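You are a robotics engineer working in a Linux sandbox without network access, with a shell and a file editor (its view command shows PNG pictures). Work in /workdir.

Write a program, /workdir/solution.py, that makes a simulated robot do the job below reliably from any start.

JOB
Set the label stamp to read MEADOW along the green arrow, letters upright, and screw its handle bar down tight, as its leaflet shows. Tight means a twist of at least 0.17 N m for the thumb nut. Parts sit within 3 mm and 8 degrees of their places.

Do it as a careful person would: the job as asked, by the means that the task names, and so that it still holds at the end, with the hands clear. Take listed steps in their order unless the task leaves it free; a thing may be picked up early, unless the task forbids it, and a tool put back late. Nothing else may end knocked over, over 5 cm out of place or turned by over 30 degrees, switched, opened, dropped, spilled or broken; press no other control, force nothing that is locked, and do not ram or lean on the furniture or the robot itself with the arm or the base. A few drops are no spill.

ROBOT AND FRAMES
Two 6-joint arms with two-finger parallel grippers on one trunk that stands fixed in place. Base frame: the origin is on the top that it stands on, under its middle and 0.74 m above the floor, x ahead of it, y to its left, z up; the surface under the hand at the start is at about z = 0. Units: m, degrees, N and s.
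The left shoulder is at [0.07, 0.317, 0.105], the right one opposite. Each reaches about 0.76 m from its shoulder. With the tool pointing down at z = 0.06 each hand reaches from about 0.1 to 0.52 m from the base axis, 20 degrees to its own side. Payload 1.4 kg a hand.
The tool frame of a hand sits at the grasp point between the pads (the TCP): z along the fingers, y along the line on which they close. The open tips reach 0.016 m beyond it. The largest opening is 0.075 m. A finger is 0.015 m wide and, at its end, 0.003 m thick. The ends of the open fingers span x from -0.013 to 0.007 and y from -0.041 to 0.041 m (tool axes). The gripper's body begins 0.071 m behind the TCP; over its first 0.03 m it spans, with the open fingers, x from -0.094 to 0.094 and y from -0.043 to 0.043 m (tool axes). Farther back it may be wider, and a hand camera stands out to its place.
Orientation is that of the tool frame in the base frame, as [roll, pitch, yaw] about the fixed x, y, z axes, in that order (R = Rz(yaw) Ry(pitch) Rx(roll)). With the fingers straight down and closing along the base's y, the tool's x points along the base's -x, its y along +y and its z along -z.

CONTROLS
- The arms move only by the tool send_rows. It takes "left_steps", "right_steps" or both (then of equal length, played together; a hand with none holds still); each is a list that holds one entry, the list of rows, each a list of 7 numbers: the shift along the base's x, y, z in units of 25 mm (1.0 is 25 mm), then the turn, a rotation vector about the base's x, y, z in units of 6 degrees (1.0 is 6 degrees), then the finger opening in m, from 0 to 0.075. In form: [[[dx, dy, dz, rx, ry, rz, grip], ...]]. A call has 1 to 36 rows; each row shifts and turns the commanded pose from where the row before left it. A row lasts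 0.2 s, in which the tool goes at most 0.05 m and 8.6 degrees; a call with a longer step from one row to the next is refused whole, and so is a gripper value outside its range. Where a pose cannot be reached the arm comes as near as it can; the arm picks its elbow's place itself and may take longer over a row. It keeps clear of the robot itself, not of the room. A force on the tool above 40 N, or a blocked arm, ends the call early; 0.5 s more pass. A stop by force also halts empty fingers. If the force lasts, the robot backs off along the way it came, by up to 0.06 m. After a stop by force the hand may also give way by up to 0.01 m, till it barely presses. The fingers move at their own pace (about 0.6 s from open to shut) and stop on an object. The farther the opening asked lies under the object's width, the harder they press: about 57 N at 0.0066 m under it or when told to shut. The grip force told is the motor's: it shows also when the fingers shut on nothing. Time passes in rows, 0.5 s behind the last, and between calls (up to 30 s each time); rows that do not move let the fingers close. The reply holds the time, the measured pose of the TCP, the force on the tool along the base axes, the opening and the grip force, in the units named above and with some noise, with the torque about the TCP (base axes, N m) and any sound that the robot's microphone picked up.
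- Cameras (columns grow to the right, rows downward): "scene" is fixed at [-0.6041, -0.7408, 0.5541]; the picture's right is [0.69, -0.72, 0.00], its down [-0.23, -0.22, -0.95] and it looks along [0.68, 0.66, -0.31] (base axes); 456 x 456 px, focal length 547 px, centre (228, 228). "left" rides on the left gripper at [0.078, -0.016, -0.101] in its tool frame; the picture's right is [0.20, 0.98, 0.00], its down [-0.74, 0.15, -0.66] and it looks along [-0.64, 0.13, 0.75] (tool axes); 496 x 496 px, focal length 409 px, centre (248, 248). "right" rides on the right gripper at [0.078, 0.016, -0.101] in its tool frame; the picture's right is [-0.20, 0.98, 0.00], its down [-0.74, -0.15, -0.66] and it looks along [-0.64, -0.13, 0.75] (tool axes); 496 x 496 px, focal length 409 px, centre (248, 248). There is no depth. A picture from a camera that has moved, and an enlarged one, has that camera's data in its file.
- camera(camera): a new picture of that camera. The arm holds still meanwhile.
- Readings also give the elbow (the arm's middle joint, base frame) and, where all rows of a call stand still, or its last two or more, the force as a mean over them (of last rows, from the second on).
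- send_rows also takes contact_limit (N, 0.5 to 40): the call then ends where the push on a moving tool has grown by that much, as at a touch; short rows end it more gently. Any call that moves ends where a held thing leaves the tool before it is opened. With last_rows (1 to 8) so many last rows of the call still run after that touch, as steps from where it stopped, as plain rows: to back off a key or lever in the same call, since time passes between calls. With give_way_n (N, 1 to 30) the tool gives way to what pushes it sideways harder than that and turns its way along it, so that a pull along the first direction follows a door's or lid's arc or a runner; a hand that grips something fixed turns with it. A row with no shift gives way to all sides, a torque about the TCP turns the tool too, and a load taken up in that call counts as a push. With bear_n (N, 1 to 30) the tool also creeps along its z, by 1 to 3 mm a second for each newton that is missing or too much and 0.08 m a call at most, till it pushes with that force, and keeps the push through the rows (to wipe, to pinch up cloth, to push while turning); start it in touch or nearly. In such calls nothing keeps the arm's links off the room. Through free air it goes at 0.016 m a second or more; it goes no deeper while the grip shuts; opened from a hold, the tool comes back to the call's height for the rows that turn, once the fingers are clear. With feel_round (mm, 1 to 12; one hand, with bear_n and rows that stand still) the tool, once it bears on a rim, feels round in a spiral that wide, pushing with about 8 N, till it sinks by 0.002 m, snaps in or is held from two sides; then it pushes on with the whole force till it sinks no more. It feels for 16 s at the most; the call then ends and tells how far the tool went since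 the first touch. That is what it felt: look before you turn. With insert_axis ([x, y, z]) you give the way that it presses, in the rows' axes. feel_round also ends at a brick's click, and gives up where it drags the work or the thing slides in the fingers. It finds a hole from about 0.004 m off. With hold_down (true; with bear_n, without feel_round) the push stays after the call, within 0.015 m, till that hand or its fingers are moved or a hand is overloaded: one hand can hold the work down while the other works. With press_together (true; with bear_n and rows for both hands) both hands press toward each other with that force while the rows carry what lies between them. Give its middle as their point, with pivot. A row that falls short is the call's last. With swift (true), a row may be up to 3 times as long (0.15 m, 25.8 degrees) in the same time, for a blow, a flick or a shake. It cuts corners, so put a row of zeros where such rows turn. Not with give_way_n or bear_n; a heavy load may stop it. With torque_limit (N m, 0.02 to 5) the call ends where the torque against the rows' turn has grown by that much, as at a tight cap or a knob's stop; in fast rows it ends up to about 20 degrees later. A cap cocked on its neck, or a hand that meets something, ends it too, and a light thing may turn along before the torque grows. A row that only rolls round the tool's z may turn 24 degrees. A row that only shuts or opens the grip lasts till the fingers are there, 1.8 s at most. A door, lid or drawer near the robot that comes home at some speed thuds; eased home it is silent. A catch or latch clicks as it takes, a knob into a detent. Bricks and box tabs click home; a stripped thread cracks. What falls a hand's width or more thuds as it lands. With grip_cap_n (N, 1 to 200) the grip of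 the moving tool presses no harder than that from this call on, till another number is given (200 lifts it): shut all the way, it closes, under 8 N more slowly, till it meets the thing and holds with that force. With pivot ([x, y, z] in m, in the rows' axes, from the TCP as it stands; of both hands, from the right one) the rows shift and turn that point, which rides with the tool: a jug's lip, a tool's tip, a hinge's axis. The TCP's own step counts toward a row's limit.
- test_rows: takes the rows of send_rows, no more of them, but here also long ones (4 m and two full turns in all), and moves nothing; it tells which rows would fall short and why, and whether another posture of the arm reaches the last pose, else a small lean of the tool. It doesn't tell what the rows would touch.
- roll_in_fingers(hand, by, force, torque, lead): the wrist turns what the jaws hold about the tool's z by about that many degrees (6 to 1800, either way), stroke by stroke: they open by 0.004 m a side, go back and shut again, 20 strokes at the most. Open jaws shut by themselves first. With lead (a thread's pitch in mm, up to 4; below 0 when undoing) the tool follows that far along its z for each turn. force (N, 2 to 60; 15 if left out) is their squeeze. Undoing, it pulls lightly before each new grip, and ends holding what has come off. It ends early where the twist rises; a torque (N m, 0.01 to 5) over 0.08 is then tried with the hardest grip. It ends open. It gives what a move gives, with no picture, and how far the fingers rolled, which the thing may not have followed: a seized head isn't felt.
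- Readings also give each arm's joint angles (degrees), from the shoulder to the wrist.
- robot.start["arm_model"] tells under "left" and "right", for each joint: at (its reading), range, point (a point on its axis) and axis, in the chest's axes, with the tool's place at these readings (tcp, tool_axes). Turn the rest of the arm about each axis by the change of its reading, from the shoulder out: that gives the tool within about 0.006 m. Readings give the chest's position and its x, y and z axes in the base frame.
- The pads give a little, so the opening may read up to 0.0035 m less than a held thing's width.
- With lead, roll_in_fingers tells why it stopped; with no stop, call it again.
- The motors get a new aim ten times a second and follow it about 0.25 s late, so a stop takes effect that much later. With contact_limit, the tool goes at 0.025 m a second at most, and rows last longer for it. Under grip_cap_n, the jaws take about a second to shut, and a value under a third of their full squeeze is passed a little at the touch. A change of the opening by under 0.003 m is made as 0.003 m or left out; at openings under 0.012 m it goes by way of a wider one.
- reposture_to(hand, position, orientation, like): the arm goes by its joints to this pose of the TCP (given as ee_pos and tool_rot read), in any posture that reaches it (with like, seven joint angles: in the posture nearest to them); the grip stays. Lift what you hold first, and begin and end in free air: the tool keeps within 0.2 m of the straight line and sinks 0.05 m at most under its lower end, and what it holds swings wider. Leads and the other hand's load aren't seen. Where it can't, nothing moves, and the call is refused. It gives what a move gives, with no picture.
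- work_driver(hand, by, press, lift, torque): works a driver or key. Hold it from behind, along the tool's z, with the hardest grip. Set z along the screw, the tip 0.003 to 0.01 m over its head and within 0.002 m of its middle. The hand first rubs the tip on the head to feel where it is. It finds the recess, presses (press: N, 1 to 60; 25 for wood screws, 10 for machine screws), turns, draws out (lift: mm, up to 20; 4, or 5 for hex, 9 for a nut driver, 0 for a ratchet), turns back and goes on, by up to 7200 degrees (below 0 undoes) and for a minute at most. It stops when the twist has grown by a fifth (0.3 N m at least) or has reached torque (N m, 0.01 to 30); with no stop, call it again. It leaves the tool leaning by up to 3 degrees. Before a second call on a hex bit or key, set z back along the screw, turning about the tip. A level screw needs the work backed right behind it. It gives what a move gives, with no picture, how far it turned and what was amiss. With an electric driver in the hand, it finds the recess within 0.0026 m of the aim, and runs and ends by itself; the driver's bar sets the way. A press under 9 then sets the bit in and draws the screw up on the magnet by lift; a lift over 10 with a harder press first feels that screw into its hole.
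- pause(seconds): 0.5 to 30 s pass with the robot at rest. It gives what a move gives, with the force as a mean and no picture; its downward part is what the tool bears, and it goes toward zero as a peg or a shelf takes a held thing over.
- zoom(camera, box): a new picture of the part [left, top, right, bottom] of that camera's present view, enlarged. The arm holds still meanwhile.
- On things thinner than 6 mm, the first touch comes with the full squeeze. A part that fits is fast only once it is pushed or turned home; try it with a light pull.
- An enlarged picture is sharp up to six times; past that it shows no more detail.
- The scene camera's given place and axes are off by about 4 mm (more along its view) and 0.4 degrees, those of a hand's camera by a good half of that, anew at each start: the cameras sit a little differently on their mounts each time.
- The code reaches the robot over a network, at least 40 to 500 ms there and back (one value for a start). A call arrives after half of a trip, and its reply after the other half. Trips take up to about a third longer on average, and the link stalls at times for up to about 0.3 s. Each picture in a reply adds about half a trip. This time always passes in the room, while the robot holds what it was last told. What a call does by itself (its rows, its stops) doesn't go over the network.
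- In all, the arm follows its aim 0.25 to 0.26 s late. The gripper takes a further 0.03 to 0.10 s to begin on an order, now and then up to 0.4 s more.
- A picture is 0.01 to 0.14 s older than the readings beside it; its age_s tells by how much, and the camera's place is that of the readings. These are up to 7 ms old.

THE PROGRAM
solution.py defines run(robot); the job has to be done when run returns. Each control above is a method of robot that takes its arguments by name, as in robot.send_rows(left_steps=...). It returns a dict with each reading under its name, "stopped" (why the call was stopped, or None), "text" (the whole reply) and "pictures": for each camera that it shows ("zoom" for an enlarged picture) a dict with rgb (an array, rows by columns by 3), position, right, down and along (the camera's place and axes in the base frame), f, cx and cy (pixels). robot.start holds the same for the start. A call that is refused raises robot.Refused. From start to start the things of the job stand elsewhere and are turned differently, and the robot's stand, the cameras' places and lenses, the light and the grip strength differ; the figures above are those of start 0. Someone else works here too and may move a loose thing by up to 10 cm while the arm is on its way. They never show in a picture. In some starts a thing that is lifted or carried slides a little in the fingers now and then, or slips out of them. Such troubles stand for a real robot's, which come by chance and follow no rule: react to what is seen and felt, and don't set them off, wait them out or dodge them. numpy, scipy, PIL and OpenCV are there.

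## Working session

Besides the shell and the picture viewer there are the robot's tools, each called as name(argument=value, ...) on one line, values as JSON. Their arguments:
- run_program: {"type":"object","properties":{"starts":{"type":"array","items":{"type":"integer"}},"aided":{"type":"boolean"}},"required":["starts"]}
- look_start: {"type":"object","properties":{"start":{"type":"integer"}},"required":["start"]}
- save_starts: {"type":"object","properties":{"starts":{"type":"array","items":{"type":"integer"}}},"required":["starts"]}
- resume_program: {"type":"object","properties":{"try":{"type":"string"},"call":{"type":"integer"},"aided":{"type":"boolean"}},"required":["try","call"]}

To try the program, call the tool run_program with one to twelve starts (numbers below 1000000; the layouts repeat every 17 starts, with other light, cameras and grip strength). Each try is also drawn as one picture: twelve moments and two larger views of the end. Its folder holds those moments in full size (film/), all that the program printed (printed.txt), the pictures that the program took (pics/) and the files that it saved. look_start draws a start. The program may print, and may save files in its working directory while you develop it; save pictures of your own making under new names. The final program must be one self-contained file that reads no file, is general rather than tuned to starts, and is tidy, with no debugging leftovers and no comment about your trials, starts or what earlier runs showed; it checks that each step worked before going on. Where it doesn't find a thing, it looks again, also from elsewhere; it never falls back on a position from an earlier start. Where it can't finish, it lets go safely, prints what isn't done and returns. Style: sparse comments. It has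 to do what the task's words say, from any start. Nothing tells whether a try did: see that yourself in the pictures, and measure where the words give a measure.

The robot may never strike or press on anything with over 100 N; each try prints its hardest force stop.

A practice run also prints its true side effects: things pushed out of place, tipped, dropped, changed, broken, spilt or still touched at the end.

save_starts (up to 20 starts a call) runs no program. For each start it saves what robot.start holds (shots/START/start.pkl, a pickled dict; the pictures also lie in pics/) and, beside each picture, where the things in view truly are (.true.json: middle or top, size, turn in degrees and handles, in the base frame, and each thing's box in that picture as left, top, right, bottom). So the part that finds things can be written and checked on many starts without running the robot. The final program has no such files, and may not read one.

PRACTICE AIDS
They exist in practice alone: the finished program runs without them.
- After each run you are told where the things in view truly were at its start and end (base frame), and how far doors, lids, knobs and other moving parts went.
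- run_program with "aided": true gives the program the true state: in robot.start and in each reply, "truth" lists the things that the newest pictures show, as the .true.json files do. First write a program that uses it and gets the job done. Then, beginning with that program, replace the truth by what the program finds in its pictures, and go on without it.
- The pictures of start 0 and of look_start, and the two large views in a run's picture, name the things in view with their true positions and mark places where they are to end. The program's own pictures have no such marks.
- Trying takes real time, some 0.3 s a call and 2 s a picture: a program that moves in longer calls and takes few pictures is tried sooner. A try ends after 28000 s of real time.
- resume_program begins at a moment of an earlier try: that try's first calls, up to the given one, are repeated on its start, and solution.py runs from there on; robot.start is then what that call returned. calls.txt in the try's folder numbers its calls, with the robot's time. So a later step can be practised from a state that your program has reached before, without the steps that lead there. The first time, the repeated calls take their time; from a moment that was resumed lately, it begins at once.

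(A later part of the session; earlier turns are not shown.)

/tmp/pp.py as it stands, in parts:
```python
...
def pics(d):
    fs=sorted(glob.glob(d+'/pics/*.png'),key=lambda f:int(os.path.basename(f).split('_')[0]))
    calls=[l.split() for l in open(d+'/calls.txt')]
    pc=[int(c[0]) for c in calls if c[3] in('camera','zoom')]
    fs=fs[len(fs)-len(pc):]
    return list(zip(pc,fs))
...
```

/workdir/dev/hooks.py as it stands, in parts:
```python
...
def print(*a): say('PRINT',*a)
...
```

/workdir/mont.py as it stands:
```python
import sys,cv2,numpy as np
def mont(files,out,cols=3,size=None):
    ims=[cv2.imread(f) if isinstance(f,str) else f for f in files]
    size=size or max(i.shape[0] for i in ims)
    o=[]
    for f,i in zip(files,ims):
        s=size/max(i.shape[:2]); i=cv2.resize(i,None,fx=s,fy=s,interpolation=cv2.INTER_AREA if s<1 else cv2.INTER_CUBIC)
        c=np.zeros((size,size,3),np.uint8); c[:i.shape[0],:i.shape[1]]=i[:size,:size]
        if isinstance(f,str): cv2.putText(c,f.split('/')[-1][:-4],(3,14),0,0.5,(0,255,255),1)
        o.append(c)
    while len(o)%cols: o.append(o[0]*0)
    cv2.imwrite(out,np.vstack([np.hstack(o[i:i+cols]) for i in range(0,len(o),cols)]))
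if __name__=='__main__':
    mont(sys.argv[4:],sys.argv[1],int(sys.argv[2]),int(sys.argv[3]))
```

```bash
cd /workdir && cat src/0_base.py src/3_arm.py
```

```text
"""Sets the label stamp to MEADOW, lays the handle bar on its studs and screws both thumb nuts tight."""
import re
from collections import Counter
from contextlib import suppress

import cv2
import numpy as np
from scipy.spatial import ConvexHull
from scipy.spatial.transform import Rotation

MM = 0.001
DEG = np.pi / 180
EX, EY, EZ = np.eye(3)
DOWN = np.diag([-1.0, 1.0, -1.0])


class Setback(Exception):
    """A step did not work; the job looks again and retries."""


class NoWay(Setback):
    """No path was found, so nothing has moved."""


# ---------------------------------------------------------------- geometry

def rot(w):
    return cv2.Rodrigues(np.asarray(w, float))[0]


def unrot(R):
    return Rotation.from_matrix(R).as_rotvec()


def rx(deg):
    return rot(EX * deg * DEG)


def ry(deg):
    return rot(EY * deg * DEG)


def rz(deg):
    return rot(EZ * deg * DEG)


def pose(R=np.eye(3), p=(0, 0, 0)):
    T = np.eye(4)
    T[:3, :3], T[:3, 3] = R, p
    return T


def shift(x=0.0, y=0.0, z=0.0):
    return pose(p=(x, y, z))


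def about(point, R):
    return pose(R, point - R @ point)


def inv(T):
    return pose(T[:3, :3].T, -T[:3, :3].T @ T[:3, 3])


def carry(T, P):
    return np.asarray(P) @ T[:3, :3].T + T[:3, 3]


def nudge(X, d):
    return X @ pose(rot(d[3:]), d[:3])


def gap(A, B):
    D = inv(A) @ B
    return np.r_[D[:3, 3], unrot(D[:3, :3])]


def apart(A, B):
    """Distance in m and angle in degrees between two poses."""
    d = gap(A, B)
    return norm(d[:3]), norm(d[3:]) / DEG


def norm(v):
    return np.linalg.norm(v, axis=-1)


def bearing(v):
    return np.arctan2(v[1], v[0]) / DEG


def corners(x, y, z):
    return np.array([[a, b, c] for a in x for b in y for c in z], float)


def ring(r, z, x=0.0, n=16):
    a = np.arange(n) * 2 * np.pi / n
    return np.c_[x + r * np.cos(a), r * np.sin(a), np.full(n, float(z))]


def rect(x0, x1, y0, y1, z):
    return np.array([[x0, y0, z], [x1, y0, z], [x1, y1, z], [x0, y1, z]], float)


class Chain:
    """One arm's kinematics. Angles: base, shoulder, elbow, wrist pitch, wrist yaw, roll; 0 with the tool down."""
    USED = [0, 1, 3, 4, 5, 6]
    ZERO = np.array([0, 0, 90, 90, 90, 0.0])
    AXES = np.array([EZ, EY, EY, EY, EX, EZ])

    def __init__(self, start, hand):
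        model, chest = start["arm_model"][hand], np.array(start["chest position"])
        at, span, point, axis = (np.array(model[k], float)[self.USED] for k in ("at", "range", "point", "axis"))
        T, points, axes = np.eye(4), [], []
        for a, p, d in zip(axis, point + chest, self.ZERO - at):
            points.append(carry(T, p))
            axes.append(T[:3, :3] @ a)
            T = T @ about(p, rot(a / norm(a) * d * DEG))
        sign = np.sign((np.array(axes) * self.AXES).sum(1))
        self.low, self.high = np.sort((span - self.ZERO[:, None]) * sign[:, None], axis=1).T
        self.low[2] = max(self.low[2], -62)  # a straighter elbow no longer holds its aim
        self.points = np.array(points)
        self.points[:, 1] = self.points[0, 1]
        self.points[4:, 0], self.points[4:, 2] = points[5][0], points[4][2]
        self.tcp = carry(T, np.array(model["tcp"]) + chest)
        self.tcp[1] = self.points[0, 1]
        self.base = self.points[0] * [1, 1, 0]

    def fk(self, q):
        T = np.eye(4)
        for a, p, d in zip(self.AXES, self.points, q):
            T = T @ about(p, rot(a * d * DEG))
        return T @ pose(DOWN, self.tcp)

    def ik(self, T):
        """Takes one pose or an array of them; gives NaN out of reach."""
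        R = T[..., :3, :3] @ DOWN
        x, y, z = np.moveaxis(T[..., :3, 3] - R @ (self.tcp - self.points[4]) - self.base, -1, 0)
        base = np.arctan2(y, x)
        c, s = np.cos(base)[..., None], np.sin(base)[..., None]
        out, across = c * R[..., 0, :] + s * R[..., 1, :], c * R[..., 1, :] - s * R[..., 0, :]
        pitch = np.arctan2(out[..., 2], R[..., 2, 2])
        yaw, roll = -np.arcsin(np.clip(across[..., 2], -1, 1)), np.arctan2(across[..., 0], across[..., 1])
        shoulder, elbow, wrist, centre = (self.points[1:5] - self.base) @ [1j, 0, 1]
        d = z + 1j * np.hypot(x, y) - (centre - wrist) * np.exp(1j * pitch) - shoulder
        upper, fore = elbow - shoulder, wrist - elbow
        a, b, c = abs(upper), abs(fore), abs(d)
        with np.errstate(invalid="ignore"):
            q1 = np.angle(d / upper) - np.arccos((a * a + c * c - b * b) / (2 * a * c))
            q2 = np.arccos((c * c - a * a - b * b) / (2 * a * b)) - np.angle(fore / upper)
        return np.stack([base, q1, q2, pitch - q1 - q2, yaw, roll], -1) / DEG

    def margin(self, q):
        return np.nan_to_num(np.minimum(q - self.low, self.high - q).min(-1), nan=-90)

    def ease(self, q):
        """The margin, allowing for the wrist meeting its stop early when the arm is stretched."""
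        return np.fmin(self.margin(q), self.high[3] - np.maximum(-25 - q[..., 2], 0) ** 2 / 75 - q[..., 3])


# ---------------------------------------------------------------- what is known about arms and things

class Belief:
    """A Kalman filter over the errors of both arms and the poses of the things."""

    def __init__(self):
        self.x, self.P = np.zeros(0), np.zeros((0, 0))

    def add(self, sigma):
        part = slice(len(self.x), len(self.x) + len(sigma))
        self.x, self.P = np.pad(self.x, (0, len(sigma))), np.pad(self.P, (0, len(sigma)))
        self.fade(part, 0, sigma)
        return part

    def fade(self, part, keep, sigma):
        self.x[part] *= keep
        self.P[part] *= keep
        self.P[:, part] *= keep
        self.P[part, part] += np.diag(np.square(sigma))

    def expect(self, arm, thing):
        """The thing's pose in the arm's camera, and how that depends on the state."""
        X = inv(arm.camera()) @ thing.pose
        H = np.zeros((6, len(self.x)))
        for i in np.r_[arm.part, thing.part, thing.carrier.part if thing.carrier else slice(0)]:
            self.x[i] += 1e-5
            H[:, i] = gap(X, inv(arm.camera()) @ thing.pose) / 1e-5
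            self.x[i] -= 1e-5
        return X, H

    def surprise(self, arm, thing, seen, noise):
        X, H = self.expect(arm, thing)
        e = gap(X, seen)
        return e @ np.linalg.solve(H @ self.P @ H.T + noise, e)

    def update(self, arm, thing, seen, noise):
        before = self.x.copy()
        for _ in range(2):
            X, H = self.expect(arm, thing)
            K = np.linalg.solve(H @ self.P @ H.T + noise, H @ self.P).T
            self.x = before + K @ (gap(X, seen) + H @ (self.x - before))
        A = np.eye(len(self.x)) - K @ H
        self.P = A @ self.P @ A.T + K @ noise @ K.T


class Thing:
    def __init__(self, belief, name, kind, shape, hue=0j):
        self.belief, self.name, self.kind, self.shape, self.hue = belief, name, kind, shape, hue
        self.part, self.home, self.last = belief.add(np.ones(6)), None, None
        self.carrier, self.sightings, self.shunned, self.stuck = None, 0, 0, False
        self.points = np.vstack([solid.points for solid in shape.solids])
        self.middle = (self.points.min(0) + self.points.max(0)) / 2
        self.radius = norm(self.points - self.middle).max()
        self.bulk = np.vstack([self.points * [u, 1, 1] for u in np.linspace(1, 0, int(self.radius / 0.012) + 1)])

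    @property
    def known(self):
        return self.carrier.known if self.carrier else self.home is not None

    @property
    def pose(self):
        d, X = self.belief.x[self.part], self.carrier.pose @ self.home if self.carrier else self.home
        return pose(rot(d[3:]) @ X[:3, :3], X[:3, 3] + d[:3])

    @property
    def seat(self):
        return inv(self.carrier.pose) @ self.pose

    @property
    def centre(self):
        return carry(self.pose, self.middle)

    def put(self, X, across, turn, height=0.2 * MM, tilt=0.1, carrier=None):
        """Gives the thing a pose and its doubts; with a carrier, in the carrier's frame."""
        self.lose(self.last)
        self.home, self.carrier = X, carrier
        self.belief.fade(self.part, 0, [across, across, height, tilt * DEG, tilt * DEG, turn * DEG])
        if carrier:
            carrier.shape.riders[self.shape] = X

    def loosen(self, across, turn, height=0.0, tilt=0.0):
        self.belief.fade(self.part, 1, [across, across, height, tilt * DEG, tilt * DEG, turn * DEG])

    def lose(self, last):
        if self.carrier:
            del self.carrier.shape.riders[self.shape]
        self.last, self.home, self.carrier, self.sightings = last, None, None, 0

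    def rests(self):
        """The ways in which the thing can rest on the table, its middle over the origin; upright first."""
        turns = [rx(0), rx(90), rx(-90), ry(90), ry(-90), rx(180)][:{"block": 6, "nut": 6, "bar": 3}.get(self.kind, 1)]
        return [self.flat(pose(R, -R @ self.middle)) for R in turns]

    def flat(self, X):
        """The nearest pose in which the thing rests on the table."""
        k = np.abs(X[2, :3]).argmax()
        up = X[:3, k] * np.sign(X[2, k])
        lean = np.cross(up, EZ)
        X = about(carry(X, self.middle), rot(lean * np.arccos(min(up[2], 1)) / (norm(lean) + 1e-12))) @ X
        return shift(z=-carry(X, self.points)[:, 2].min()) @ X


# ---------------------------------------------------------------- one arm with its hand and camera

class Arm:
    # Joint offsets, sag, play and passing errors in degrees; then the base's pose and the hand's turn.
    DOUBT = np.r_[1.0, 1.5, 1.5, 2.0, 2.0, 2.0, 0, 0.7, 0.7, 0.5, 0.5, 0, 0.15, 0.05, 0.05, 0.1, 0.1, 0.1,
                  [2 * MM] * 3, [0.2 * DEG] * 3, [0.25 * DEG] * 3, [0.15] * 6]
    WIDE = 0.075
    TUCKED = np.array([0, -25, 25, -5, 0, 0.0])

    def __init__(self, robot, hand, belief):
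        self.robot, self.hand, self.belief = robot, hand, belief
        self.chain, self.part = Chain(robot.start, hand), belief.add(self.DOUBT)
        self.side = np.sign(self.chain.base[1])
        # How far each joint trails its aim when it moves up and when it moves down.
        self.lag = np.array([[0.42, 1.2, 0.85, 0.65, 0.85, 0.8], [-0.42, -1.45, -1.1, -0.65, -0.85, -0.8]])
        self.q, self.aim, self.slack, self.trim = None, None, np.zeros(6), np.zeros((2, 6))
        self.opening, self.load, self.grasp, self.hold, self.tuned = self.WIDE, None, None, None, False
        self.note(robot.start)
        self.view = View(robot.start["pictures"][hand])
        self.mount = inv(self.chain.fk(self.q)) @ self.view.told

    def note(self, reply):
        R = Rotation.from_euler("xyz", reply[self.hand + "_tool_rot"], degrees=True).as_matrix()
        self.width, self.twist = reply[self.hand + "_grip_width"], reply[self.hand + "_wrist_torque"][2]
        self.posture = reply[self.hand + "_joint angles"]
        self.moved_to(self.chain.ik(pose(R, reply[self.hand + "_ee_pos"])))
        return reply

    def moved_to(self, q):
        if self.q is not None:
            self.slack = np.clip(self.slack + (q - self.q) / 0.3, -1, 1)
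            keep = np.exp(-norm(q - self.q) / 30)
            passing = slice(self.part.stop - 6, self.part.stop)
            self.belief.fade(passing, keep, self.DOUBT[-6:] * np.sqrt(1 - keep ** 2))
        self.q = q

    def bend(self, q):
        x = self.belief.x[self.part]
        upper, fore, tool = np.moveaxis(np.cumsum(q[..., 1:4], -1), -1, 0) * DEG
        weight = np.stack([0 * tool, np.sin(upper) + 0.6 * np.cos(fore), np.cos(fore), np.sin(tool),
                           np.sin(q[..., 4] * DEG), 0 * tool], -1)
        return x[:6] + x[6:12] * weight + x[12:18] * self.slack + x[27:]

    def ends(self):
        x = self.belief.x[self.part]
        return shift(*x[18:21]) @ about(self.chain.base, rot(x[21:24])), pose(rot(x[24:27]))

    def tool(self, q=None):
        """Where the tool truly is at these readings."""
        q = self.q if q is None else q
        base, hand = self.ends()
        return base @ self.chain.fk(q + self.bend(q)) @ hand

    def joints(self, T):
        base, hand = self.ends()
        q = self.chain.ik(inv(base) @ T @ inv(hand))
        return q - self.bend(q - self.bend(q))

    def camera(self):
        return self.tool() @ self.mount

    def see(self, box=None):
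        if box is None:
            return View(self.robot.camera(camera=self.hand)["pictures"][self.hand])
        return View(self.robot.zoom(camera=self.hand, box=box)["pictures"]["zoom"])

    def find_mount(self):
        """Places the camera on the hand by the outline of the open fingers."""
        view, shape, told = self.see(), fingers_shape(self.width), inv(self.mount)
        X = pose(told[:3, :3], slide(view, shape, [told], 22)[0][1][:3, 3])
        fit = Fit([view], shape, X, told, np.diag([3 * MM] * 3 + [0.1 * DEG] * 3) ** 2, (10, 6, 4, 3, 2))
        if fit.share > 0.75:
            self.mount = inv(fit.X)
        return fit.share > 0.75

    def take_aim(self):
        """Makes the commanded pose known again: a stop resets it, and it creeps over many rows."""
        aim = np.clip(self.q, self.chain.low + 1, self.chain.high - 1)
        T = self.chain.fk(aim)
        angles = Rotation.from_matrix(T[:3, :3]).as_euler("xyz", degrees=True).tolist()
        try:
            self.note(self.robot.reposture_to(hand=self.hand, position=T[:3, 3].tolist(), orientation=angles,
                                              like=self.posture))
            self.aim = aim
        except self.robot.Refused:
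            self.aim = self.q if self.aim is None else self.aim

    def steps(self, aims):
        """The shift and turn from each aim to the next, in the units of a row."""
        if self.aim is None:
            self.take_aim()
        poses = [self.chain.fk(q) for q in (self.aim, *aims)]
        return [np.r_[(B - A)[:3, 3] / 0.025, unrot(B[:3, :3] @ A[:3, :3].T) / DEG / 6]
                for A, B in zip(poses, poses[1:])]

    def barred(self, path):
        """Which postures of this path the robot would stop short of, to keep clear of itself."""
        rows = [step.tolist() + [self.opening] for step in self.steps(path)]
        short = re.search(r"fall short: row ([\d, ]+)", self.robot.test_rows(**{self.hand + "_steps": [rows]})["text"])
        return [int(n) - 1 for n in re.findall(r"\d+", short[1])] if short else []

    def cramped(self, T):
        """A cost for working at T: the more, the nearer the robot's body or other arm is; inf if it is in the way."""
        ways = [-EZ / 2, *(d / norm(d) for d in np.array([self.chain.base - T[:3, 3], -T[:3, 3]]) * [1, 1, 0])]
        down = [*self.rise(T, 0.05)[::-2], self.joints(T)]
        tucked = np.r_[down[0][0], self.TUCKED[1:5], down[0][5]]
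        probes = [(0.0, q) for q in (*np.linspace(self.q, tucked, 5)[1:], *np.linspace(tucked, down[0], 4)[1:-1])]
        probes += [(np.inf, q) for q in down]
        for cost, distance in ((np.inf, 0.005), (12.0, 0.010), (4.0, 0.016)):
            near = self.joints(np.array([shift(*distance * way) @ T for way in ways]))
            probes += [(cost, q) for q in near[self.chain.margin(near) > 0]]
        return max((probes[i][0] for i in self.barred([q for _, q in probes])), default=0.0)

    def send(self, aims, **options):
        aims, rows = np.clip(aims, self.chain.low + 0.3, self.chain.high - 0.3), []
        for step in self.steps(aims):
            n = int(max(norm(step[:3]) / 1.9, norm(step[3:]) / 1.4)) + 1
            rows += [(step / n).tolist() + [self.opening]] * n
        self.aim = aims[-1]
        return all(self.play(rows[i:i + 36], **options) for i in range(0, len(rows), 36))

    def play(self, rows, **options):
        """False if the rows ended at the torque limit that was asked for."""
        reply = self.note(self.robot.send_rows(**{self.hand + "_steps": [rows]}, **options))
        short = "out of reach" in reply["text"] and np.array(rows)[:, :6].any()
        stopped = reply["stopped"] or ("fell short" if short else "")
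        if stopped:
            self.aim = None
            if "torque_limit" not in options or "torque" not in stopped:
                raise Setback(f"the {self.hand} arm {stopped}")
        return not stopped

    def ahead(self, path):
        """Aims that lead each joint along the path by its friction, and the way in which each last moves."""
        aims, at, way = [], self.q, np.zeros(6)
        for q in path:
            moves = np.abs(q - at) > 0.04
            way, at = np.where(moves, np.sign(q - at), way), np.where(moves, q, at)
            aims.append(at + (way > 0) * self.lag[0] + (way < 0) * self.lag[1])
        return aims, way

    def follow(self, path, pace=0.04, press=False, **options):
        path = np.vstack([self.q, path])
        steps = [apart(self.chain.fk(a), self.chain.fk(b)) for a, b in zip(path, path[1:])]
        cost = np.c_[np.array(steps) / [pace, 200 * pace], np.abs(np.diff(path, axis=0)) / (200 * pace)].max(1)
        cost = np.r_[0, np.cumsum(cost + 1e-6)]
        t = np.linspace(0, 1, int(1.4 * cost[-1]) + 2)[1:]
        t = cost[-1] * (t - 0.4 * np.sin(2 * np.pi * t) / (2 * np.pi))
        aims, way = self.ahead(np.array([np.interp(t, cost, column) for column in path.T]).T)
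        far = np.abs(path[-1] - self.q) > 1.0
        arrived = self.send(aims + [aims[-1]] * 2 + ([] if press else [path[-1]]), **options)
        if not press:
            short = np.clip(path[-1] - self.q, -0.5, 0.5)
            self.lag += 0.15 * short * far * np.array([way > 0, way < 0])
        return arrived

    def line(self, T, start=None):
        A = self.tool() if start is None else start
        turn, (length, angle) = unrot(T[:3, :3] @ A[:3, :3].T), apart(A, T)
        t = np.linspace(0, 1, int(max(length / 0.005, angle / 3)) + 2)[1:]
        path = self.joints(np.array([pose(rot(turn * u) @ A[:3, :3], A[:3, 3] + u * (T - A)[:3, 3]) for u in t]))
        if self.chain.margin(path).min() < -1:
            raise Setback(f"the {self.hand} arm cannot reach")
        return path

    def rise(self, T, height):
        """A path up from T that draws away from the arm's base if near, and leans out as far as the wrist needs."""
        out = (T[:3, 3] - self.chain.base) * [1, 1, 0]
        near, out = max(0.15 - norm(out), 0), out / norm(out)
        leans = np.array([about(T[:3, 3], rot(np.cross(out, EZ) * a * DEG)) @ T for a in np.arange(0, 50, 0.5)])
        path, ease = [], min(self.chain.ease(self.joints(T)), 2.5)
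        for z in np.linspace(0, height, int(height / 0.008) + 2)[1:]:
            q = self.joints(shift(*z * EZ + out * np.clip(0.6 * z - 0.004, 0, near)) @ leans)
            margin = np.minimum(self.chain.margin(q), 2.5)
            if margin.max() < 0:
                break
            path.append(q[np.argmax(10 * margin + np.minimum(self.chain.ease(q), ease))])
        return path or [self.joints(T)]

    def miss(self, T, point, q):
        now = self.tool(q)
        return np.r_[carry(T, point) - carry(now, point), unrot(T[:3, :3] @ now[:3, :3].T)]

    def settle(self, T, point, within, above=0.0, tries=7):
        """Fine moves till the point of the tool is on its place in T, or will be once the shoulder sinks by `above`.

        The shoulder and the elbow stick and jump, so they are only used for larger errors. True if nothing had to move.
        """
        for attempt in range(tries):
            e = self.miss(T, point, self.q)
            J = np.array([e - self.miss(T, point, self.q + d) for d in np.eye(6) * 0.1]).T / 0.1
            sink = e[2] / J[2, 1]
            coarse = abs(e[2] + above) > 2.5 * MM
            if above:
                e = self.miss(T, point, self.q + np.eye(6)[1] * sink)
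            coarse |= norm(e[3:5]) > 2.2 * DEG
            if not coarse and norm(e[:2]) < within and abs(e[5]) < 0.5 * DEG + within / 0.1:
                return attempt == 0
            if coarse:
                dq = self.joints(T) - self.q + np.eye(6)[1] * above / J[2, 1]
            else:
                weight = np.array([1 / MM, 1 / MM, 0.2 / MM, 0.15 / DEG, 0.15 / DEG, 1 / DEG])
                A = np.vstack([J * weight[:, None], np.diag([0.1, 0.01 if above else 99, 99, 0.1, 0.1, 0.1])])
                dq = np.linalg.lstsq(A, np.r_[e * weight, np.zeros(6)], rcond=None)[0] * [1, 0, 0, 1, 1, 1]
            if self.chain.margin(self.q + dq) < -1:
                raise Setback(f"the {self.hand} arm cannot reach")
            self.inch(dq)
        return False

    def inch(self, dq):
        """A short move. What a joint fell short by, or went too far, is added to its next one."""
        goal, way = self.q + dq, np.array([dq > 0.03, dq < -0.03])
        aim = goal + ((self.lag + self.trim) * way).sum(0)
        self.send([aim] * 3 + [goal + (self.lag + self.trim).mean(0)])
        short = goal - self.q
        stuck = np.abs(short) > 0.7 * np.abs(dq)
        self.trim = np.clip(self.trim + way * (0.6 * np.clip(short, -0.4, 0.4) + 0.04 * stuck * np.sign(dq)), -0.6, 0.6)

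    def grip(self, opening, **options):
        self.opening = min(float(opening), self.WIDE)
        self.play([[0] * 6 + [self.opening]] * 2, **options)
```

```bash
cd /workdir && cat build.sh && cat dev/truth.py && cat dev/x12.py && cat /tmp/pp.py && cat runs/045_start180/printed.txt && sed -n 225,262p runs/045_start180/calls.txt | cut -c1-200
```

```text
#!/bin/bash
cd /workdir; if [ -z "$1" ]; then cat src/[0-9]_*.py > solution.py; else cat src/[0-9]_*.py dev/hooks.py dev/truth.py dev/$1.py > solution.py; fi; python3 -m py_compile solution.py && wc -l solution.py
def from_truth(job,T):
    by=lambda n:[t for t in T if t['name']==n]
    P=lambda t,z=0:pose(rz(t['yaw']),[*t['centre'][:2],z])
    job.frame.put(P(by('stamp frame')[0],PLATE_TOP*MM),3*MM,1)
    job.holder.put(P(by('letter holder')[0]),3*MM,1)
    job.leaflet.put(P(by('stamp leaflet')[0])@shift(y=-.0965),3*MM,1)
    job.bar.put(P(by('handle bar')[0]),3*MM,1)
    for b,t in zip(job.blocks,by('letter block')): b.put(P(t),3*MM,1)
    for b,t in zip(job.nuts,by('thumb nut')): b.put(P(t),3*MM,1)
def calib(job):
    for arm in job.arms:
        m=arm.mount; say('mount',arm.find_mount(),g6(gap(m,arm.mount)))
    for arm in job.arms[::-1]:
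        job.use(arm)
        az=bearing(job.frame.centre-arm.chain.base); d=norm((job.frame.centre-arm.chain.base)[:2])
        for da,roll,sh in ((0,0,15),(12,-45,20),(-12,45,20)):
            q=np.array([az+da,sh,-10,-15,0,roll*0.0+(-da*3)]); job.travel(arm,arm.tool(q))
            v=arm.see()
            for t in (job.frame,*job.parts):
                uv=v.project(carry(inv(arm.camera()),t.centre))
                if v.inside(uv,30) and uv[1]<260: job.sight(arm,t,[v] if t.radius>.05 else [job.close_up(arm,v,carry(inv(arm.camera()),t.centre),.06)])
        say(arm.hand,job.belief.x[arm.part][:18])
import random
def tell(job,t):
    k={'block':'letter block','nut':'thumb nut'}.get(t.kind,t.name); c=t.centre if t.known else t.last
    T=[u for u in (job.robot.truth or []) if u['name']==k]
    if T: u=min(T,key=lambda u:norm(c-u['centre'])); say('TRUTH',t.name,t.known,c.round(3),u['centre'],'tilt',u['tilt']); return u['tilt']
def persist(job,*step,n=7):
    for i in range(n):
        if job.attempt(*step): return i
        any(job.attempt(job.free_hands) for _ in range(3))
    return 'FAILED'
def drop(job,t,rnd,on):
    job.find([t]); pl=job.pocket(t)[None] if t.kind=='block' else np.array([pose(rz(a),np.array([s*STUD_X,0,40])*MM) for s in(-1,1) for a in range(0,360,15)])
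    arm,place=job.fetch(t,pl,.025); g=job.ground()
    for _ in range(300):
        hx,hy,z=(.078,.058,.018) if on is job.holder else (.112,.034,0)
        p=np.array([rnd.uniform(-hx,hx),rnd.choice([-1,1])*(hy+rnd.uniform(-.002,.009)),z+rnd.uniform(.004,.02)]) if rnd.random()<.7 else np.array([rnd.choice([-1,1])*(hx+rnd.uniform(-.002,.009)),rnd.uniform(-hy,hy),z+rnd.uniform(.004,.02)])
        T=pose(rz(rnd.uniform(0,360)),carry(on.pose,p))@inv(arm.hold)
        if arm.chain.margin(arm.joints(T))>6 and arm.chain.margin(arm.joints(shift(z=.02)@T))>3 and g.hand_cost(T[None],.06,arm.mount[:3,3])[0]<1 and g.room(T@arm.hold,t.points,2)>.002 and norm((T[:3,3]-arm.chain.base)[:2])>.19: break
    job.travel(arm,T); say('INJECT drop',t.name); arm.grip(.06); arm.follow(arm.rise(arm.tool(),.03),.012); arm.grip(0); arm.aim=None
    raise Setback('injected slip')
def dragtest(job,t):
    job.find([t]); a=t.centre; up=t.pose[2,:3].round(1); job.drag(t); want=t.last-a; job.find([t]); RES.append(f'drag {t.name} {up} want {(want[:2]/MM).round()} got {((t.centre-a)[:2]/MM).round()} {t.pose[2,:3].round(1)}')
RES=[]
def look(job,t):
    n=RB[0].n; job.find([t]); RES.append(f'found {t.name} in {RB[0].n-n} up {t.pose[2,:3].round(1)} z {t.centre[2]/MM:.0f} tilt {tell(job,t)}')
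def scenario(job):
    rnd=random.Random(str(job.robot.start['right_ee_pos'])); B=job.blocks
    RES.append(f'survey {persist(job,job.survey)} {RB[0].n}')
    persist(job,dragtest,job,job.nuts[1],n=1)
    for b,on in zip(rnd.sample(B,4),(job.holder,job.holder,job.frame,job.holder)):
        persist(job,drop,job,b,rnd,on if on.known else job.frame,n=1); persist(job,look,job,b,n=1); RES[-1]+=f' set {persist(job,job.set_letter,b)}'
    persist(job,job.set_bar)
    for n,on in zip(job.nuts,(job.holder,job.frame)):
        persist(job,drop,job,n,rnd,on if on.known else job.frame,n=1); persist(job,look,job,n,n=1); RES[-1]+=f' set {persist(job,job.set_nut,n)}'
def run(robot):
    robot=Proxy(robot); t0=time.time()
    try: scenario(Job(robot))
    except Exception: say('CRASH',traceback.format_exc())
    dump()
    builtins.print(f'calls {robot.n} pics {NPIC[0]} real {time.time()-t0:.0f}s cpu {time.process_time():.0f}s'); builtins.print('\n'.join(RES))
    for l in [l for l in TRACE if 'CRASH' in l][-3:]: builtins.print(l[-400:])
import sys,glob,os
sys.path.insert(0,'/workdir')
from mont import mont
def pics(d):
    fs=sorted(glob.glob(d+'/pics/*.png'),key=lambda f:int(os.path.basename(f).split('_')[0]))
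    calls=[l.split() for l in open(d+'/calls.txt')]
    pc=[int(c[0]) for c in calls if c[3] in('camera','zoom')]
    fs=fs[len(fs)-len(pc):]
    return list(zip(pc,fs))
def before(d,n,full=True): return [f for c,f in pics(d) if c<n and (not full or 'zoom' not in f)][-1]
def after(d,n,k=0,full=True): return [f for c,f in pics(d) if c>n and (not full or 'zoom' not in f)][k]
a='runs/040_start164'; P=[f for _,f in pics(a)]; i=P.index(a+'/pics/341_left.png')
nxt=[f for f in P[i+1:] if 'zoom' not in f][0]
files=[nxt,before('runs/038_start151',219),before('runs/040_start159',158),
 before('runs/038_start152',602),after('runs/038_start152',602),after('runs/038_start152',625),
 before('runs/038_start152',625),before('runs/039_start158',219),after('runs/039_start158',219)]
print(files)
mont(files,'/tmp/m1.png',3,420)
Setback: the letter M has slid in the fingers
Setback: the letter O is not where it was
Setback: found no good grasp of the letter O
Setback: found no good grasp of the letter O
Setback: found no good grasp of the letter O
Setback: found no good grasp of the letter O
Setback: found no good grasp of the letter O
Setback: found no good grasp of the letter O
Done: the stamp reads MEADOW and both thumb nuts are tight.
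225 344.6 s camera
226 345.2 s zoom
227 345.7 s test_rows
228 346.0 s test_rows
229 347.0 s reposture_to
230 347.4 s test_rows
231 354.4 s send_rows
232 354.6 s test_rows
233 354.9 s test_rows
234 355.9 s reposture_to
235 356.2 s test_rows
236 364.1 s send_rows
237 364.3 s camera
238 366.4 s pause
239 366.6 s camera
240 367.1 s zoom
241 371.9 s reposture_to
242 372.2 s test_rows
243 380.0 s send_rows
244 380.3 s test_rows
245 380.6 s test_rows
246 380.9 s test_rows
247 381.2 s test_rows
248 381.5 s test_rows
249 381.8 s test_rows
250 382.1 s test_rows
251 382.4 s test_rows
252 382.7 s test_rows
253 383.0 s test_rows
254 383.3 s test_rows
255 383.6 s test_rows
256 383.9 s test_rows
257 384.2 s test_rows
258 384.6 s test_rows
259 384.9 s test_rows
260 385.2 s test_rows
261 385.5 s test_rows
262 385.8 s test_rows
```

```bash
cd /workdir && cat src/2_models.py
```

```text
# ---------------------------------------------------------------- the parts, in mm

WORD = "MEADOW"
PLATE_TOP, POCKET_PITCH, STUD_X, COLLAR_TOP, STUD_TOP = 28.0, 22.0, 85.0, 17.3, 43.25
SHANK, BLOCK_TOP, BAR_THICK, NUT_TOP = 17.05, 34.0, 12.0, 14.0
TIP = 16 * MM * EZ

# A hue is a complex number: red against blue, and green against both; 0 is grey.
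HUES = {"M": 0.81 - 0.37j, "E": 0.9 + 0.42j, "A": -0.77 + 0.01j, "D": 0.92 + 0.1j, "O": -0.06 + 0.55j,
        "W": -0.23 - 0.43j, "brass": 1.12 + 0.4j, "wood": 0.3 + 0.045j, "table": 0.165j}

# Moves that leave a thing looking much the same.
TWINS = {"block": [pose(rz(a)) for a in range(0, 360, 90)], "nut": [shift(), about(9 * MM * EZ, rx(180))],
         "frame": [pose(rz(a), k * POCKET_PITCH * MM * EX) for a in (0, 180) for k in (-1, 0, 1)],
         "bar": [shift()], "holder": [shift(), *(pose(rz(90), p * MM) for p in rect(-20, 20, -20, 20, 0))]}

# How much smaller a letter is on the front face, and its outlines on the top face with the ink to their left.
GLYPHS = {
    "M": (0.94, [[-6.1, -3.5, -3.75, -3.5, -3.9, 5.85, -1.05, -3.5, 0.9, -3.5, 3.75, 5.8, 3.6, -3.5, 5.95, -3.5,
                  5.95, 8.35, 2.55, 8.35, -0.05, -0.15, -2.7, 8.35, -6.1, 8.35]]),
    "E": (0.79, [[-5.45, -4.55, 5.95, -4.55, 5.95, -2.45, -2.6, -2.45, -2.6, 1.5, 4.95, 1.5, 4.95, 3.6, -2.6, 3.6,
                  -2.6, 7.35, 5.55, 7.35, 5.55, 9.5, -5.45, 9.5]]),
    "A": (0.85, [[-6.85, -4.4, -3.9, -4.4, -2.65, -0.9, 2.45, -0.9, 3.65, -4.4, 6.6, -4.4, 1.6, 9.3, -1.85, 9.3],
                 [-2.0, 1.3, -0.1, 6.9, 1.75, 1.3]]),
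    "D": (0.84, [[-5.95, -4.4, 0.55, -4.4, 3.3, -3.65, 5.6, -1.2, 6.45, 2.55, 5.6, 6.3, 3.2, 8.6, 0.05, 9.35,
                  -5.95, 9.3],
                 [-3.0, -2.1, -3.0, 7.05, 0.25, 7.0, 2.55, 5.8, 3.5, 2.55, 2.5, -0.85, 0.4, -2.1]]),
    "O": (0.87, [[6.45, 2.35, 6.05, 5.05, 4.75, 7.25, 2.6, 8.6, 0, 9.0, -2.7, 8.6, -4.85, 7.3, -6.15, 5.1, -6.5, 2.35,
                  -6.05, -0.35, -4.75, -2.5, -2.6, -3.8, 0, -4.15, 2.55, -3.75, 4.65, -2.45, 6.0, -0.3],
                 [3.65, 2.4, 3.2, 0, 1.95, -1.5, 0, -2.0, -2.0, -1.5, -3.3, 0, -3.75, 2.4, -3.35, 4.8, -2.05, 6.35,
                  0, 6.85, 2.0, 6.35, 3.25, 4.75]]),
    "W": (0.95, [[-4.5, -2.75, -1.85, -2.75, -0.05, 5.2, 1.7, -2.75, 4.4, -2.75, 7.1, 7.65, 4.75, 7.65, 3.05, -0.5,
                  1.3, 7.65, -1.3, 7.65, -3.1, -0.5, -4.85, 7.65, -7.2, 7.65]]),
}


def block_shape(letter):
    s = Shape(Solid(corners((-8.07, 8.07), (-8.07, 8.07), (3, SHANK)), rect(-6.8, 6.8, -6.8, 6.8, 0)))
    s.box(10, 12, SHANK, BLOCK_TOP, 0.75, 2)
    s.loop(rect(-8.07, 8.07, -8.07, 8.07, 3), 2, weight=0.5)
    for x, y, _ in rect(-8.07, 8.07, -8.07, 8.07, 0):
        s.line((x, y, 3), (x, y, SHANK), 2)
    ink, bold = (-BRIGHT, -0.07) if letter == "E" else (BRIGHT, 0.07)
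    smaller, outlines = GLYPHS[letter]
    for outline in outlines:
        u, v = np.reshape(outline, (-1, 2)).T
        s.loop(np.c_[u, v, 0 * u + BLOCK_TOP], 2, colour=ink, facing=EZ)
        s.loop(np.c_[u * smaller - 0.1, 0 * u - 12, 25.2 + (v - 2.35) * smaller], 2, colour=ink, facing=-EY)
    s.loop(rect(-6.88 - bold, 6.88 + bold, -9.22 - bold, -7.22 + bold, BLOCK_TOP), 1.2, colour=ink, facing=EZ)
    return s


def nut_shape():
    s = Shape(Solid(ring(12.1, 4.1, n=32), ring(12.1, NUT_TOP, n=32)), Solid(ring(7.5, 0, n=32), ring(7.5, 4.1, n=32)))
    s.circle(12, NUT_TOP, n=48)
    s.circle(3.3, NUT_TOP, n=24, facing=EZ)
    s.circle(12.1, 4.1, n=48, weight=0.6)
    s.circle(7.5, 4.0, n=24, facing=-EZ)
    s.circle(7.5, 0, n=24, facing=ring(1, 0, n=24))
    s.circle(4.35, 0, n=24, facing=-EZ)
    s.line((0, 0, 4.3), (0, 0, NUT_TOP), 1.5, radius=12.3, weight=0.6)
    s.line((0, 0, 0), (0, 0, 4.0), 1.5, radius=7.5)
    return s


def bar_shape():
    s = Shape(Solid(corners((-100, 100), (-14, 14), (0, BAR_THICK))), Solid(ring(10.8, BAR_THICK), ring(8, 34)),
              Solid(ring(9, 34, n=24), ring(14.8, 42, n=24), ring(14.8, 56, n=24), ring(8, 63.8, n=24)))
    s.loop(rect(-100, 100, -13.97, 13.97, BAR_THICK - 0.15), 4, facing=EZ)
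    s.loop(rect(-100, 100, -13.97, 13.97, 0.2), 4)
    for x, y, _ in rect(-100, 100, -13.97, 13.97, 0):
        s.line((x, y, 0), (x, y, BAR_THICK), 3)
    for x in (-STUD_X, STUD_X):
        s.circle(4.75, BAR_THICK - 0.1, x, 16, weight=0.5, facing=EZ)
        s.circle(3.5, BAR_THICK - 1.2, x, 16, colour=-BRIGHT, facing=EZ)
    s.circle(10.85, BAR_THICK, n=24)
    s.line((0, 0, 43), (0, 0, 55), 2, radius=14.8)
    s.line((0, 0, 23), (0, 0, 29), 2, radius=8.3)
    return s


def frame_shape():
    studs = [Solid(ring(r, 0, x), ring(r, z, x))
             for x in (-STUD_X, STUD_X) for r, z in ((7, COLLAR_TOP), (3, STUD_TOP))]
    s = Shape(Solid(corners((-112, 112), (-34, 34), (-PLATE_TOP, -2))),
              Solid(corners((-132, 132), (-12, 12), (-PLATE_TOP, -20))), *studs)
    s.loop(rect(-100, 100, -22.1, 22.1, 0), 4, colour=BRIGHT, facing=EZ)
    for i in range(len(WORD)):
        x = (i - 2.5) * POCKET_PITCH
        inner, outer = rect(x - 8.27, x + 8.27, -8.27, 8.27, -1.33), rect(x - 9.5, x + 9.5, -9.5, 9.5, 0)
        for k in range(4):
            a, b = inner[k - 1], inner[k]
            chamfer = (np.cross(EZ, b - a) / norm(b - a) + 0.6 * EZ) / 1.17
            s.line(a, b, 3, trim=2, colour=-BRIGHT, weight=0.4 if k % 2 else 1.0, facing=chamfer)
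            s.line(outer[k - 1], outer[k], 4, trim=2, weight=0.3 if k % 2 else 0.6, facing=EZ)
    s.loop([(56.05, -21.15, 0), (65.1, -16.75, 0), (56.05, -12.35, 0)], 1.5, colour=GREEN, facing=EZ)
    s.line((-64, -17.73, 0), (54, -17.73, 0), 5, colour=GREEN, facing=EZ)
    s.line((54, -15.71, 0), (-64, -15.71, 0), 5, colour=GREEN, facing=EZ)
    for x in (-STUD_X, STUD_X):
        s.line((x, 0, 0), (x, 0, COLLAR_TOP), 3, radius=7)
        s.line((x, 0, COLLAR_TOP), (x, 0, STUD_TOP - 1), 3, radius=3)
        s.circle(7, COLLAR_TOP, x, 20, weight=0.5)
        s.circle(7, 0, x, 20, weight=0.5)
        s.circle(2, STUD_TOP, x, 8, weight=0.5)
    return s


def holder_shape():
    s = Shape(Solid(corners((-78, 78), (-58, 58), (0, 18))))
    s.loop(rect(-78, 78, -58, 58, 18), 5, facing=EZ)
    s.loop(rect(-78, 78, -58, 58, 0), 5)
    return s


def leaflet_shape():
    """The origin lies in the middle of the sheet's foot; it leans back along y."""
    return Shape(*[Solid(corners((-212, 212), (y, 193), (0, 2 * y + 15))) for y in range(0, 132, 8)])


def fingers_shape(opening):
    s = Shape()
    profile = ((2.15, 15), (4.94, 0), (6.51, -10), (10.32, -20), (18.81, -40))
    for side in (-1, 1):
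        y = opening / MM / 2
        for (y0, z0), (y1, z1) in zip(profile, profile[1:]):
            s.line((7.29, side * (y + y0), z0), (7.29, side * (y + y1), z1), 1.5, trim=0.3)
        s.line((-5.7, side * (y - 0.58), 13), (-35.45, side * (y + 0.91), -20), 1.5)
        s.line((5, side * y, 16), (-3, side * y, 16), 1.5)
        s.line((6.29, side * (y + 0.6), 16), (6.29, side * (y + 2), 16), 0.3, trim=0, weight=2)
    return s


def gripper_solids(opening):
    y = opening / MM / 2
    finger = np.r_[corners((-5, 7.3), (y, y + 2), (16,)), corners((-94, 7.3), (y, y + 25), (-62,))]
    return [Solid(finger), Solid(finger * [1, -1, 1]), Solid(corners((-94, 12), (-60, 60), (-95, -62)))]


def gripper_points(opening, camera):
    """Points on the fingers and points on the rest of the hand, in the tool's frame."""
    y, fingers = opening / MM / 2, []
    for z in (16, 10, 4, -4, -14, -26, -40, -55):
        thick = np.interp(-z, (-16, 10, 55), (2, 6.5, 23))
        back = np.interp(-z, (-16, 0, 62), (-6, -20, -90))
        for x in np.linspace(back, 7.3, int((7.3 - back) / 10) + 2):
            fingers += [(x, side * (y + t), z) for side in (-1, 1) for t in (0, thick)]
    half = max(43, y + 23)
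    body = np.r_[corners(np.linspace(-94, 10, 6), np.linspace(-half, half, 6), (-62,)),
                 corners((-94, -42, 10), (-half, 0, half), (-95,)), ring(35, -140, -44, 8), ring(60, -200, -44, 12),
                 corners((-14, 14), (-14, 14), (-18, 8)) + camera / MM, np.linspace((10, 0, -105), camera / MM, 4)]
    return np.array(fingers) * MM, body * MM
```

```bash
cd /workdir && cat dev/hooks.py | cut -c1-260 && cat dev/x15.py && python3 - <<'E'
exec(open('/tmp/pp.py').read().split("a='runs")[0])
d='runs/045_start180'
P=[(c,f) for c,f in pics(d) if 236<c<520 and 'zoom' not in f]
print([(c,f.split('/')[-1]) for c,f in P])
E
```

```text
# ======== dev hooks
import pickle, time, traceback
np.set_printoptions(linewidth=200, suppress=True, precision=2)
LOG=[]; NPIC=[0]; RB=[None]
def slim(r):
    r=dict(r); r.pop('arm_model',None)
    if r.get('pictures'): r['pictures']={k:{**p,'rgb':cv2.imencode('.png',np.asarray(p['rgb']))[1]} for k,p in r['pictures'].items()}
    return r
class Proxy:
    def __init__(s,r): s._r=r; s.start=r.start; s.Refused=r.Refused; s.n=0; s.t=0; s.truth=r.start.get('truth'); s.last=r.start; RB[0]=s
    def __getattr__(s,name):
        f=getattr(s._r,name)
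        def call(**k):
            r=f(**k); s.n+=1; s.t=r.get('t',s.t); s.last=r
            if r.get('pictures'): NPIC[0]+=1; s.truth=r.get('truth')
            LOG.append(('call',s.n,name,k,slim(r)))
            if r.get('stopped'): say('STOPPED',name,r['stopped'])
            if name=='send_rows' and 'out of reach' in r['text']: say('SHORT',[l for l in r['text'].split('\n') if 'out of reach' in l])
            if name=='send_rows' and ('sound' in r['text'] or 'heard' in r['text']): say('SOUND',[l for l in r['text'].split('\n') if 'sound' in l or 'heard' in l])
            return r
        return call
TRACE=[]
def say(*a): TRACE.append(' '.join(map(str,(f'[{RB[0].n} {RB[0].t:.0f}s]',*a))))
def print(*a): say('PRINT',*a)
import builtins
def dump(): pickle.dump((RB[0].start,LOG),open('log.pkl','wb')); open('trace.txt','w').write('\n'.join(TRACE)+'\n')
def g6(d): return np.r_[d[:3]/MM,d[3:]/DEG]
def draw(v,items,s=2):
    im=cv2.resize(v.rgb[...,::-1],None,fx=s,fy=s,interpolation=cv2.INTER_CUBIC)
    for sh,X in items:
        rows,uv,n=v.edges(sh,X)
        if not len(rows): continue
        d,st=v.measure(rows,uv,n,2)
        for u,a,b in zip(uv,d,st):
            col=(0,255,0) if b>.3 and abs(a)<.6 else (0,255,255) if b>.3 and abs(a)<1.2 else (0,0,255)
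            cv2.circle(im,tuple(np.int32(((u+.5)*s-.5)*16)),20,col,-1,cv2.LINE_AA,4)
    return im
_fit=Fit.__init__
def _f(s,views,shape,*a,**k): s.views,s.shape=views,shape; _fit(s,views,shape,*a,**k); FITS.append(s); del FITS[:-12]
FITS=[]; Fit.__init__=_f
def snap(fit,tag): cv2.imwrite(f'd{RB[0].n:04d}_{tag}.jpg'.replace(' ',''),draw(fit.views[-1],[(fit.shape,fit.X)],1.5),[cv2.IMWRITE_JPEG_QUALITY,75])
VERB=1
def wrap_(cls,name,after=None,before=None):
    if not hasattr(cls,name): return
    f=getattr(cls,name)
    def g(s,*a,**k):
        st=before(s,*a,**k) if before else None
        try: r=f(s,*a,**k)
        except Setback:
            if name=='check_hold' and FITS: say('holdfail',[round(x.share,2) for x in FITS[-6:]]); snap(max(FITS[-6:],key=lambda x:x.share),'hold_FAIL')
            raise
        if after: after(s,r,st,*a,**k)
        return r
    setattr(cls,name,g)
def _lb(s,arm,thing,fit,*a):
    X,H=s.belief.expect(arm,thing); return g6(gap(X,fit.X))
def _la(s,r,st,arm,thing,fit,*a):
    LOG.append(('learn',RB[0].n,arm.hand,thing.name,s.things.index(thing),arm.q.copy(),arm.slack.copy(),fit.X,getattr(fit,'info',None),fit.share,r,arm.mount,thing.pose if thing.known else None,arm.width))
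    say('see',arm.hand[0],thing.name,'ok' if r else 'FAIL',f'{fit.share:.2f} n{fit.count:.0f}',st.round(1)); snap(fit,thing.name.replace(' ','')+('' if r else '_FAIL'))
wrap_(Bench,'learn',_la,_lb)
def _ha(s,r,st,arm,*a):
    f=[f for f in FITS if np.allclose(arm.mount@f.X,arm.hold) and f.views[0] is r[-1]]
    if not f: say('hold-unseen',[round(x.share,2) for x in FITS[-7:]]); snap(FITS[-7:][0],'hold_UNSEEN'); return
    f=f[-1]
    LOG.append(('hold',RB[0].n,arm.hand,arm.load.name,f.X,f.share,arm.width,arm.mount))
    D=arm.hold@inv(st); say('hold',arm.load.name,f'{f.share:.2f} n{f.count:.0f} w{arm.width/MM:.1f}',((carry(arm.hold,arm.load.middle)-carry(st,arm.load.middle))/MM).round(1),(unrot(D[:3,:3])/DEG).round(1)); snap(f,'hold')
wrap_(Bench,'check_hold',_ha,lambda s,arm,*a:arm.hold.copy())
wrap_(Arm,'settle',lambda s,r,st,T,p,w,above=0,**k:say('settle',RB[0].n-st[0],'moves',st[1].round(1),'->',g6(s.miss(T,p,s.q)).round(1)),lambda s,T,p,*a,**k:(RB[0].n,g6(s.miss(T,p,s.q))))
def _fa(s,r,st,path,*a,**k): LOG.append(('follow',RB[0].n,s.hand,st,np.array(path[-1]),s.q.copy(),a,k,s.lag.copy()))
wrap_(Arm,'follow',_fa,lambda s,*a,**k:s.q.copy())
wrap_(Job,'push',lambda s,r,st,arm,*a,**k:say('push z',round(r/MM,1),'calls',RB[0].n-st,RB[0].last.get(arm.hand+'_contact_force')),lambda s,*a,**k:RB[0].n)
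def _pa(s,r,st,thing,*a,**k):
    if not r: return say('PLAN none',thing.name,thing.centre.round(3),thing.pose[2,:3].round(1))
    arm,k,goal,stop=r; T=thing.pose@GRASPS[thing.kind].poses[k]
    say('PLAN',thing.name,arm.hand,'at',thing.centre.round(3),'up',thing.pose[2,:3].round(1),'head',round(bearing(-T[:3,0])),'lean',round(np.degrees(np.arcsin(-T[2,0]))),f'w{GRASPS[thing.kind].width[k]/MM:.0f}','goal' if stop is None else ('stop',stop[:2,3].ro
wrap_(Handler,'plan',_pa,lambda *a,**k:time.time())
_sb=Setback.__init__
def _s(s,*a): _sb(s,*a); say('SETBACK',*a)
Setback.__init__=_s
def _ia(s,r,st,dq): LOG.append(('inch',RB[0].n,s.hand,st,dq,s.q-st,s.trim.copy()))
wrap_(Arm,'inch',_ia,lambda s,*a,**k:s.q.copy())

def _sa(s,r,st,arm,thing,views,*a):
    F=[f for f in FITS[-3:] if f.views is views and f.shape is thing.shape]
    if not r and F:
        f=max(F,key=lambda f:f.share); say('sightfail',arm.hand[0],thing.name,f'{f.share:.2f} n{f.count:.0f}'); snap(f,thing.name+'_NOSIGHT')
wrap_(Bench,'sight',_sa)
wrap_(Job,'sits',lambda s,r,st,arm,thing,place,*a:say('SITS',thing.name,r,g6(gap(place,thing.seat)).round(1) if r else (s.belief.x[thing.part][:3]/MM).round(1)))
wrap_(Job,'see_nut',lambda s,r,st,arm,nut:say('NUT',(nut.seat[:3,3]/MM).round(1)))
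wrap_(Arm,'barred',lambda s,r,st,path:r and say('barred',s.hand,len(path),r[:8],np.round(path[-1]),RB[0].last['text'].split('(')[-1][:70]))
def _ida(s,r,st,thing,view,*a):
    if r is None and FITS and FITS[-1].views[0] is view:
        f=max([f for f in FITS if f.views[0] is view],key=lambda f:f.share); say('noid',thing.name,f'{f.share:.2f} n{f.count:.0f}')
        if f.share>.55: snap(f,thing.name+'_NOID')
wrap_(Finder,'identify',_ida)
wrap_(Bench,'adopt',lambda s,r,st,arm,thing,fit:say('ADOPT',thing.name,r,*((thing.centre.round(3),thing.pose[2,:3].round(2),round(bearing(thing.pose[:3,0]))) if r else ())))
wrap_(Finder,'go_and_look',lambda s,r,st,*a:say('lookout',r.hand,r.q.round()))
wrap_(Job,'tighten',lambda s,r,st,arm,path:say('tighten',round(r,2),'turned',round(st[0]-arm.q[5],1),'w',arm.width,[e[4][arm.hand+'_wrist_torque'][2] for e in LOG[st[1]:] if e[0]=='call']),lambda s,arm,path:(arm.q[5],len(LOG)))
wrap_(Job,'circle',lambda s,r,st,nut:say('circle',r[0].hand,len(r[1])*4,'lean',round(np.degrees(np.arccos(-r[1][0][2,2])))))
wrap_(Job,'attempt',None,lambda s,action,*a:say('STEP',action.__name__,*[getattr(x,'name',getattr(x,'hand','')) for x in a]))
def _ma(s,r,st): LOG.append(('mount',s.hand,s.mount)); say('mount',s.hand,r,round(FITS[-1].share,2),g6(gap(st,s.mount)).round(1))
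wrap_(Arm,'find_mount',_ma,lambda s:s.mount)
NOTE=[]
def _sv(job,r,st):
    T={}
    for e in LOG:
        if e[0]=='call':
            for t in e[4].get('truth') or []: T[(t['name'],tuple(np.round(t['centre'][:2],2)))]=t
    names={'block':'letter block','nut':'thumb nut','bar':'handle bar','frame':'stamp frame','holder':'letter holder'}
    out=[]
    for t in job.things:
        if not t.known: out.append(t.name+' missing'); continue
        if t is job.leaflet: continue
        d=min([norm((np.array(u['centre'])-t.centre)[:2]) for u in T.values() if u['name']==names[t.kind]],default=9)
        if d>0.02: out.append(f'{t.name} off {d/MM:.0f}')
    NOTE.append(f"lookouts {sum('lookout' in l for l in TRACE)} {out}")
wrap_(Finder,'survey',_sv)
def run(robot):
    robot=Proxy(robot); t0=time.time()
    try: Job(robot).work()
    except Exception: say('CRASH',traceback.format_exc())
    dump()
    builtins.print(*NOTE,f'cpu {time.process_time():.0f}s')
    for l in [l for l in TRACE if 'PRINT' in l or 'CRASH' in l][-8:]: builtins.print(l.replace('PRINT ','').replace('Setback: ','')[:100])
[(237, '271_right.png'), (239, '273_right.png'), (304, '339_left.png'), (308, '344_left.png'), (405, '443_left.png'), (407, '445_left.png'), (418, '457_left.png'), (420, '459_left.png'), (426, '465_left.png'), (432, '472_left.png'), (437, '477_left.png'), (447, '488_right.png'), (449, '490_right.png'), (454, '495_right.png'), (459, '500_right.png'), (466, '507_right.png'), (469, '511_right.png'), (473, '515_right.png'), (475, '517_right.png'), (477, '519_right.png'), (481, '523_right.png'), (486, '528_right.png'), (490, '532_right.png')]
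```

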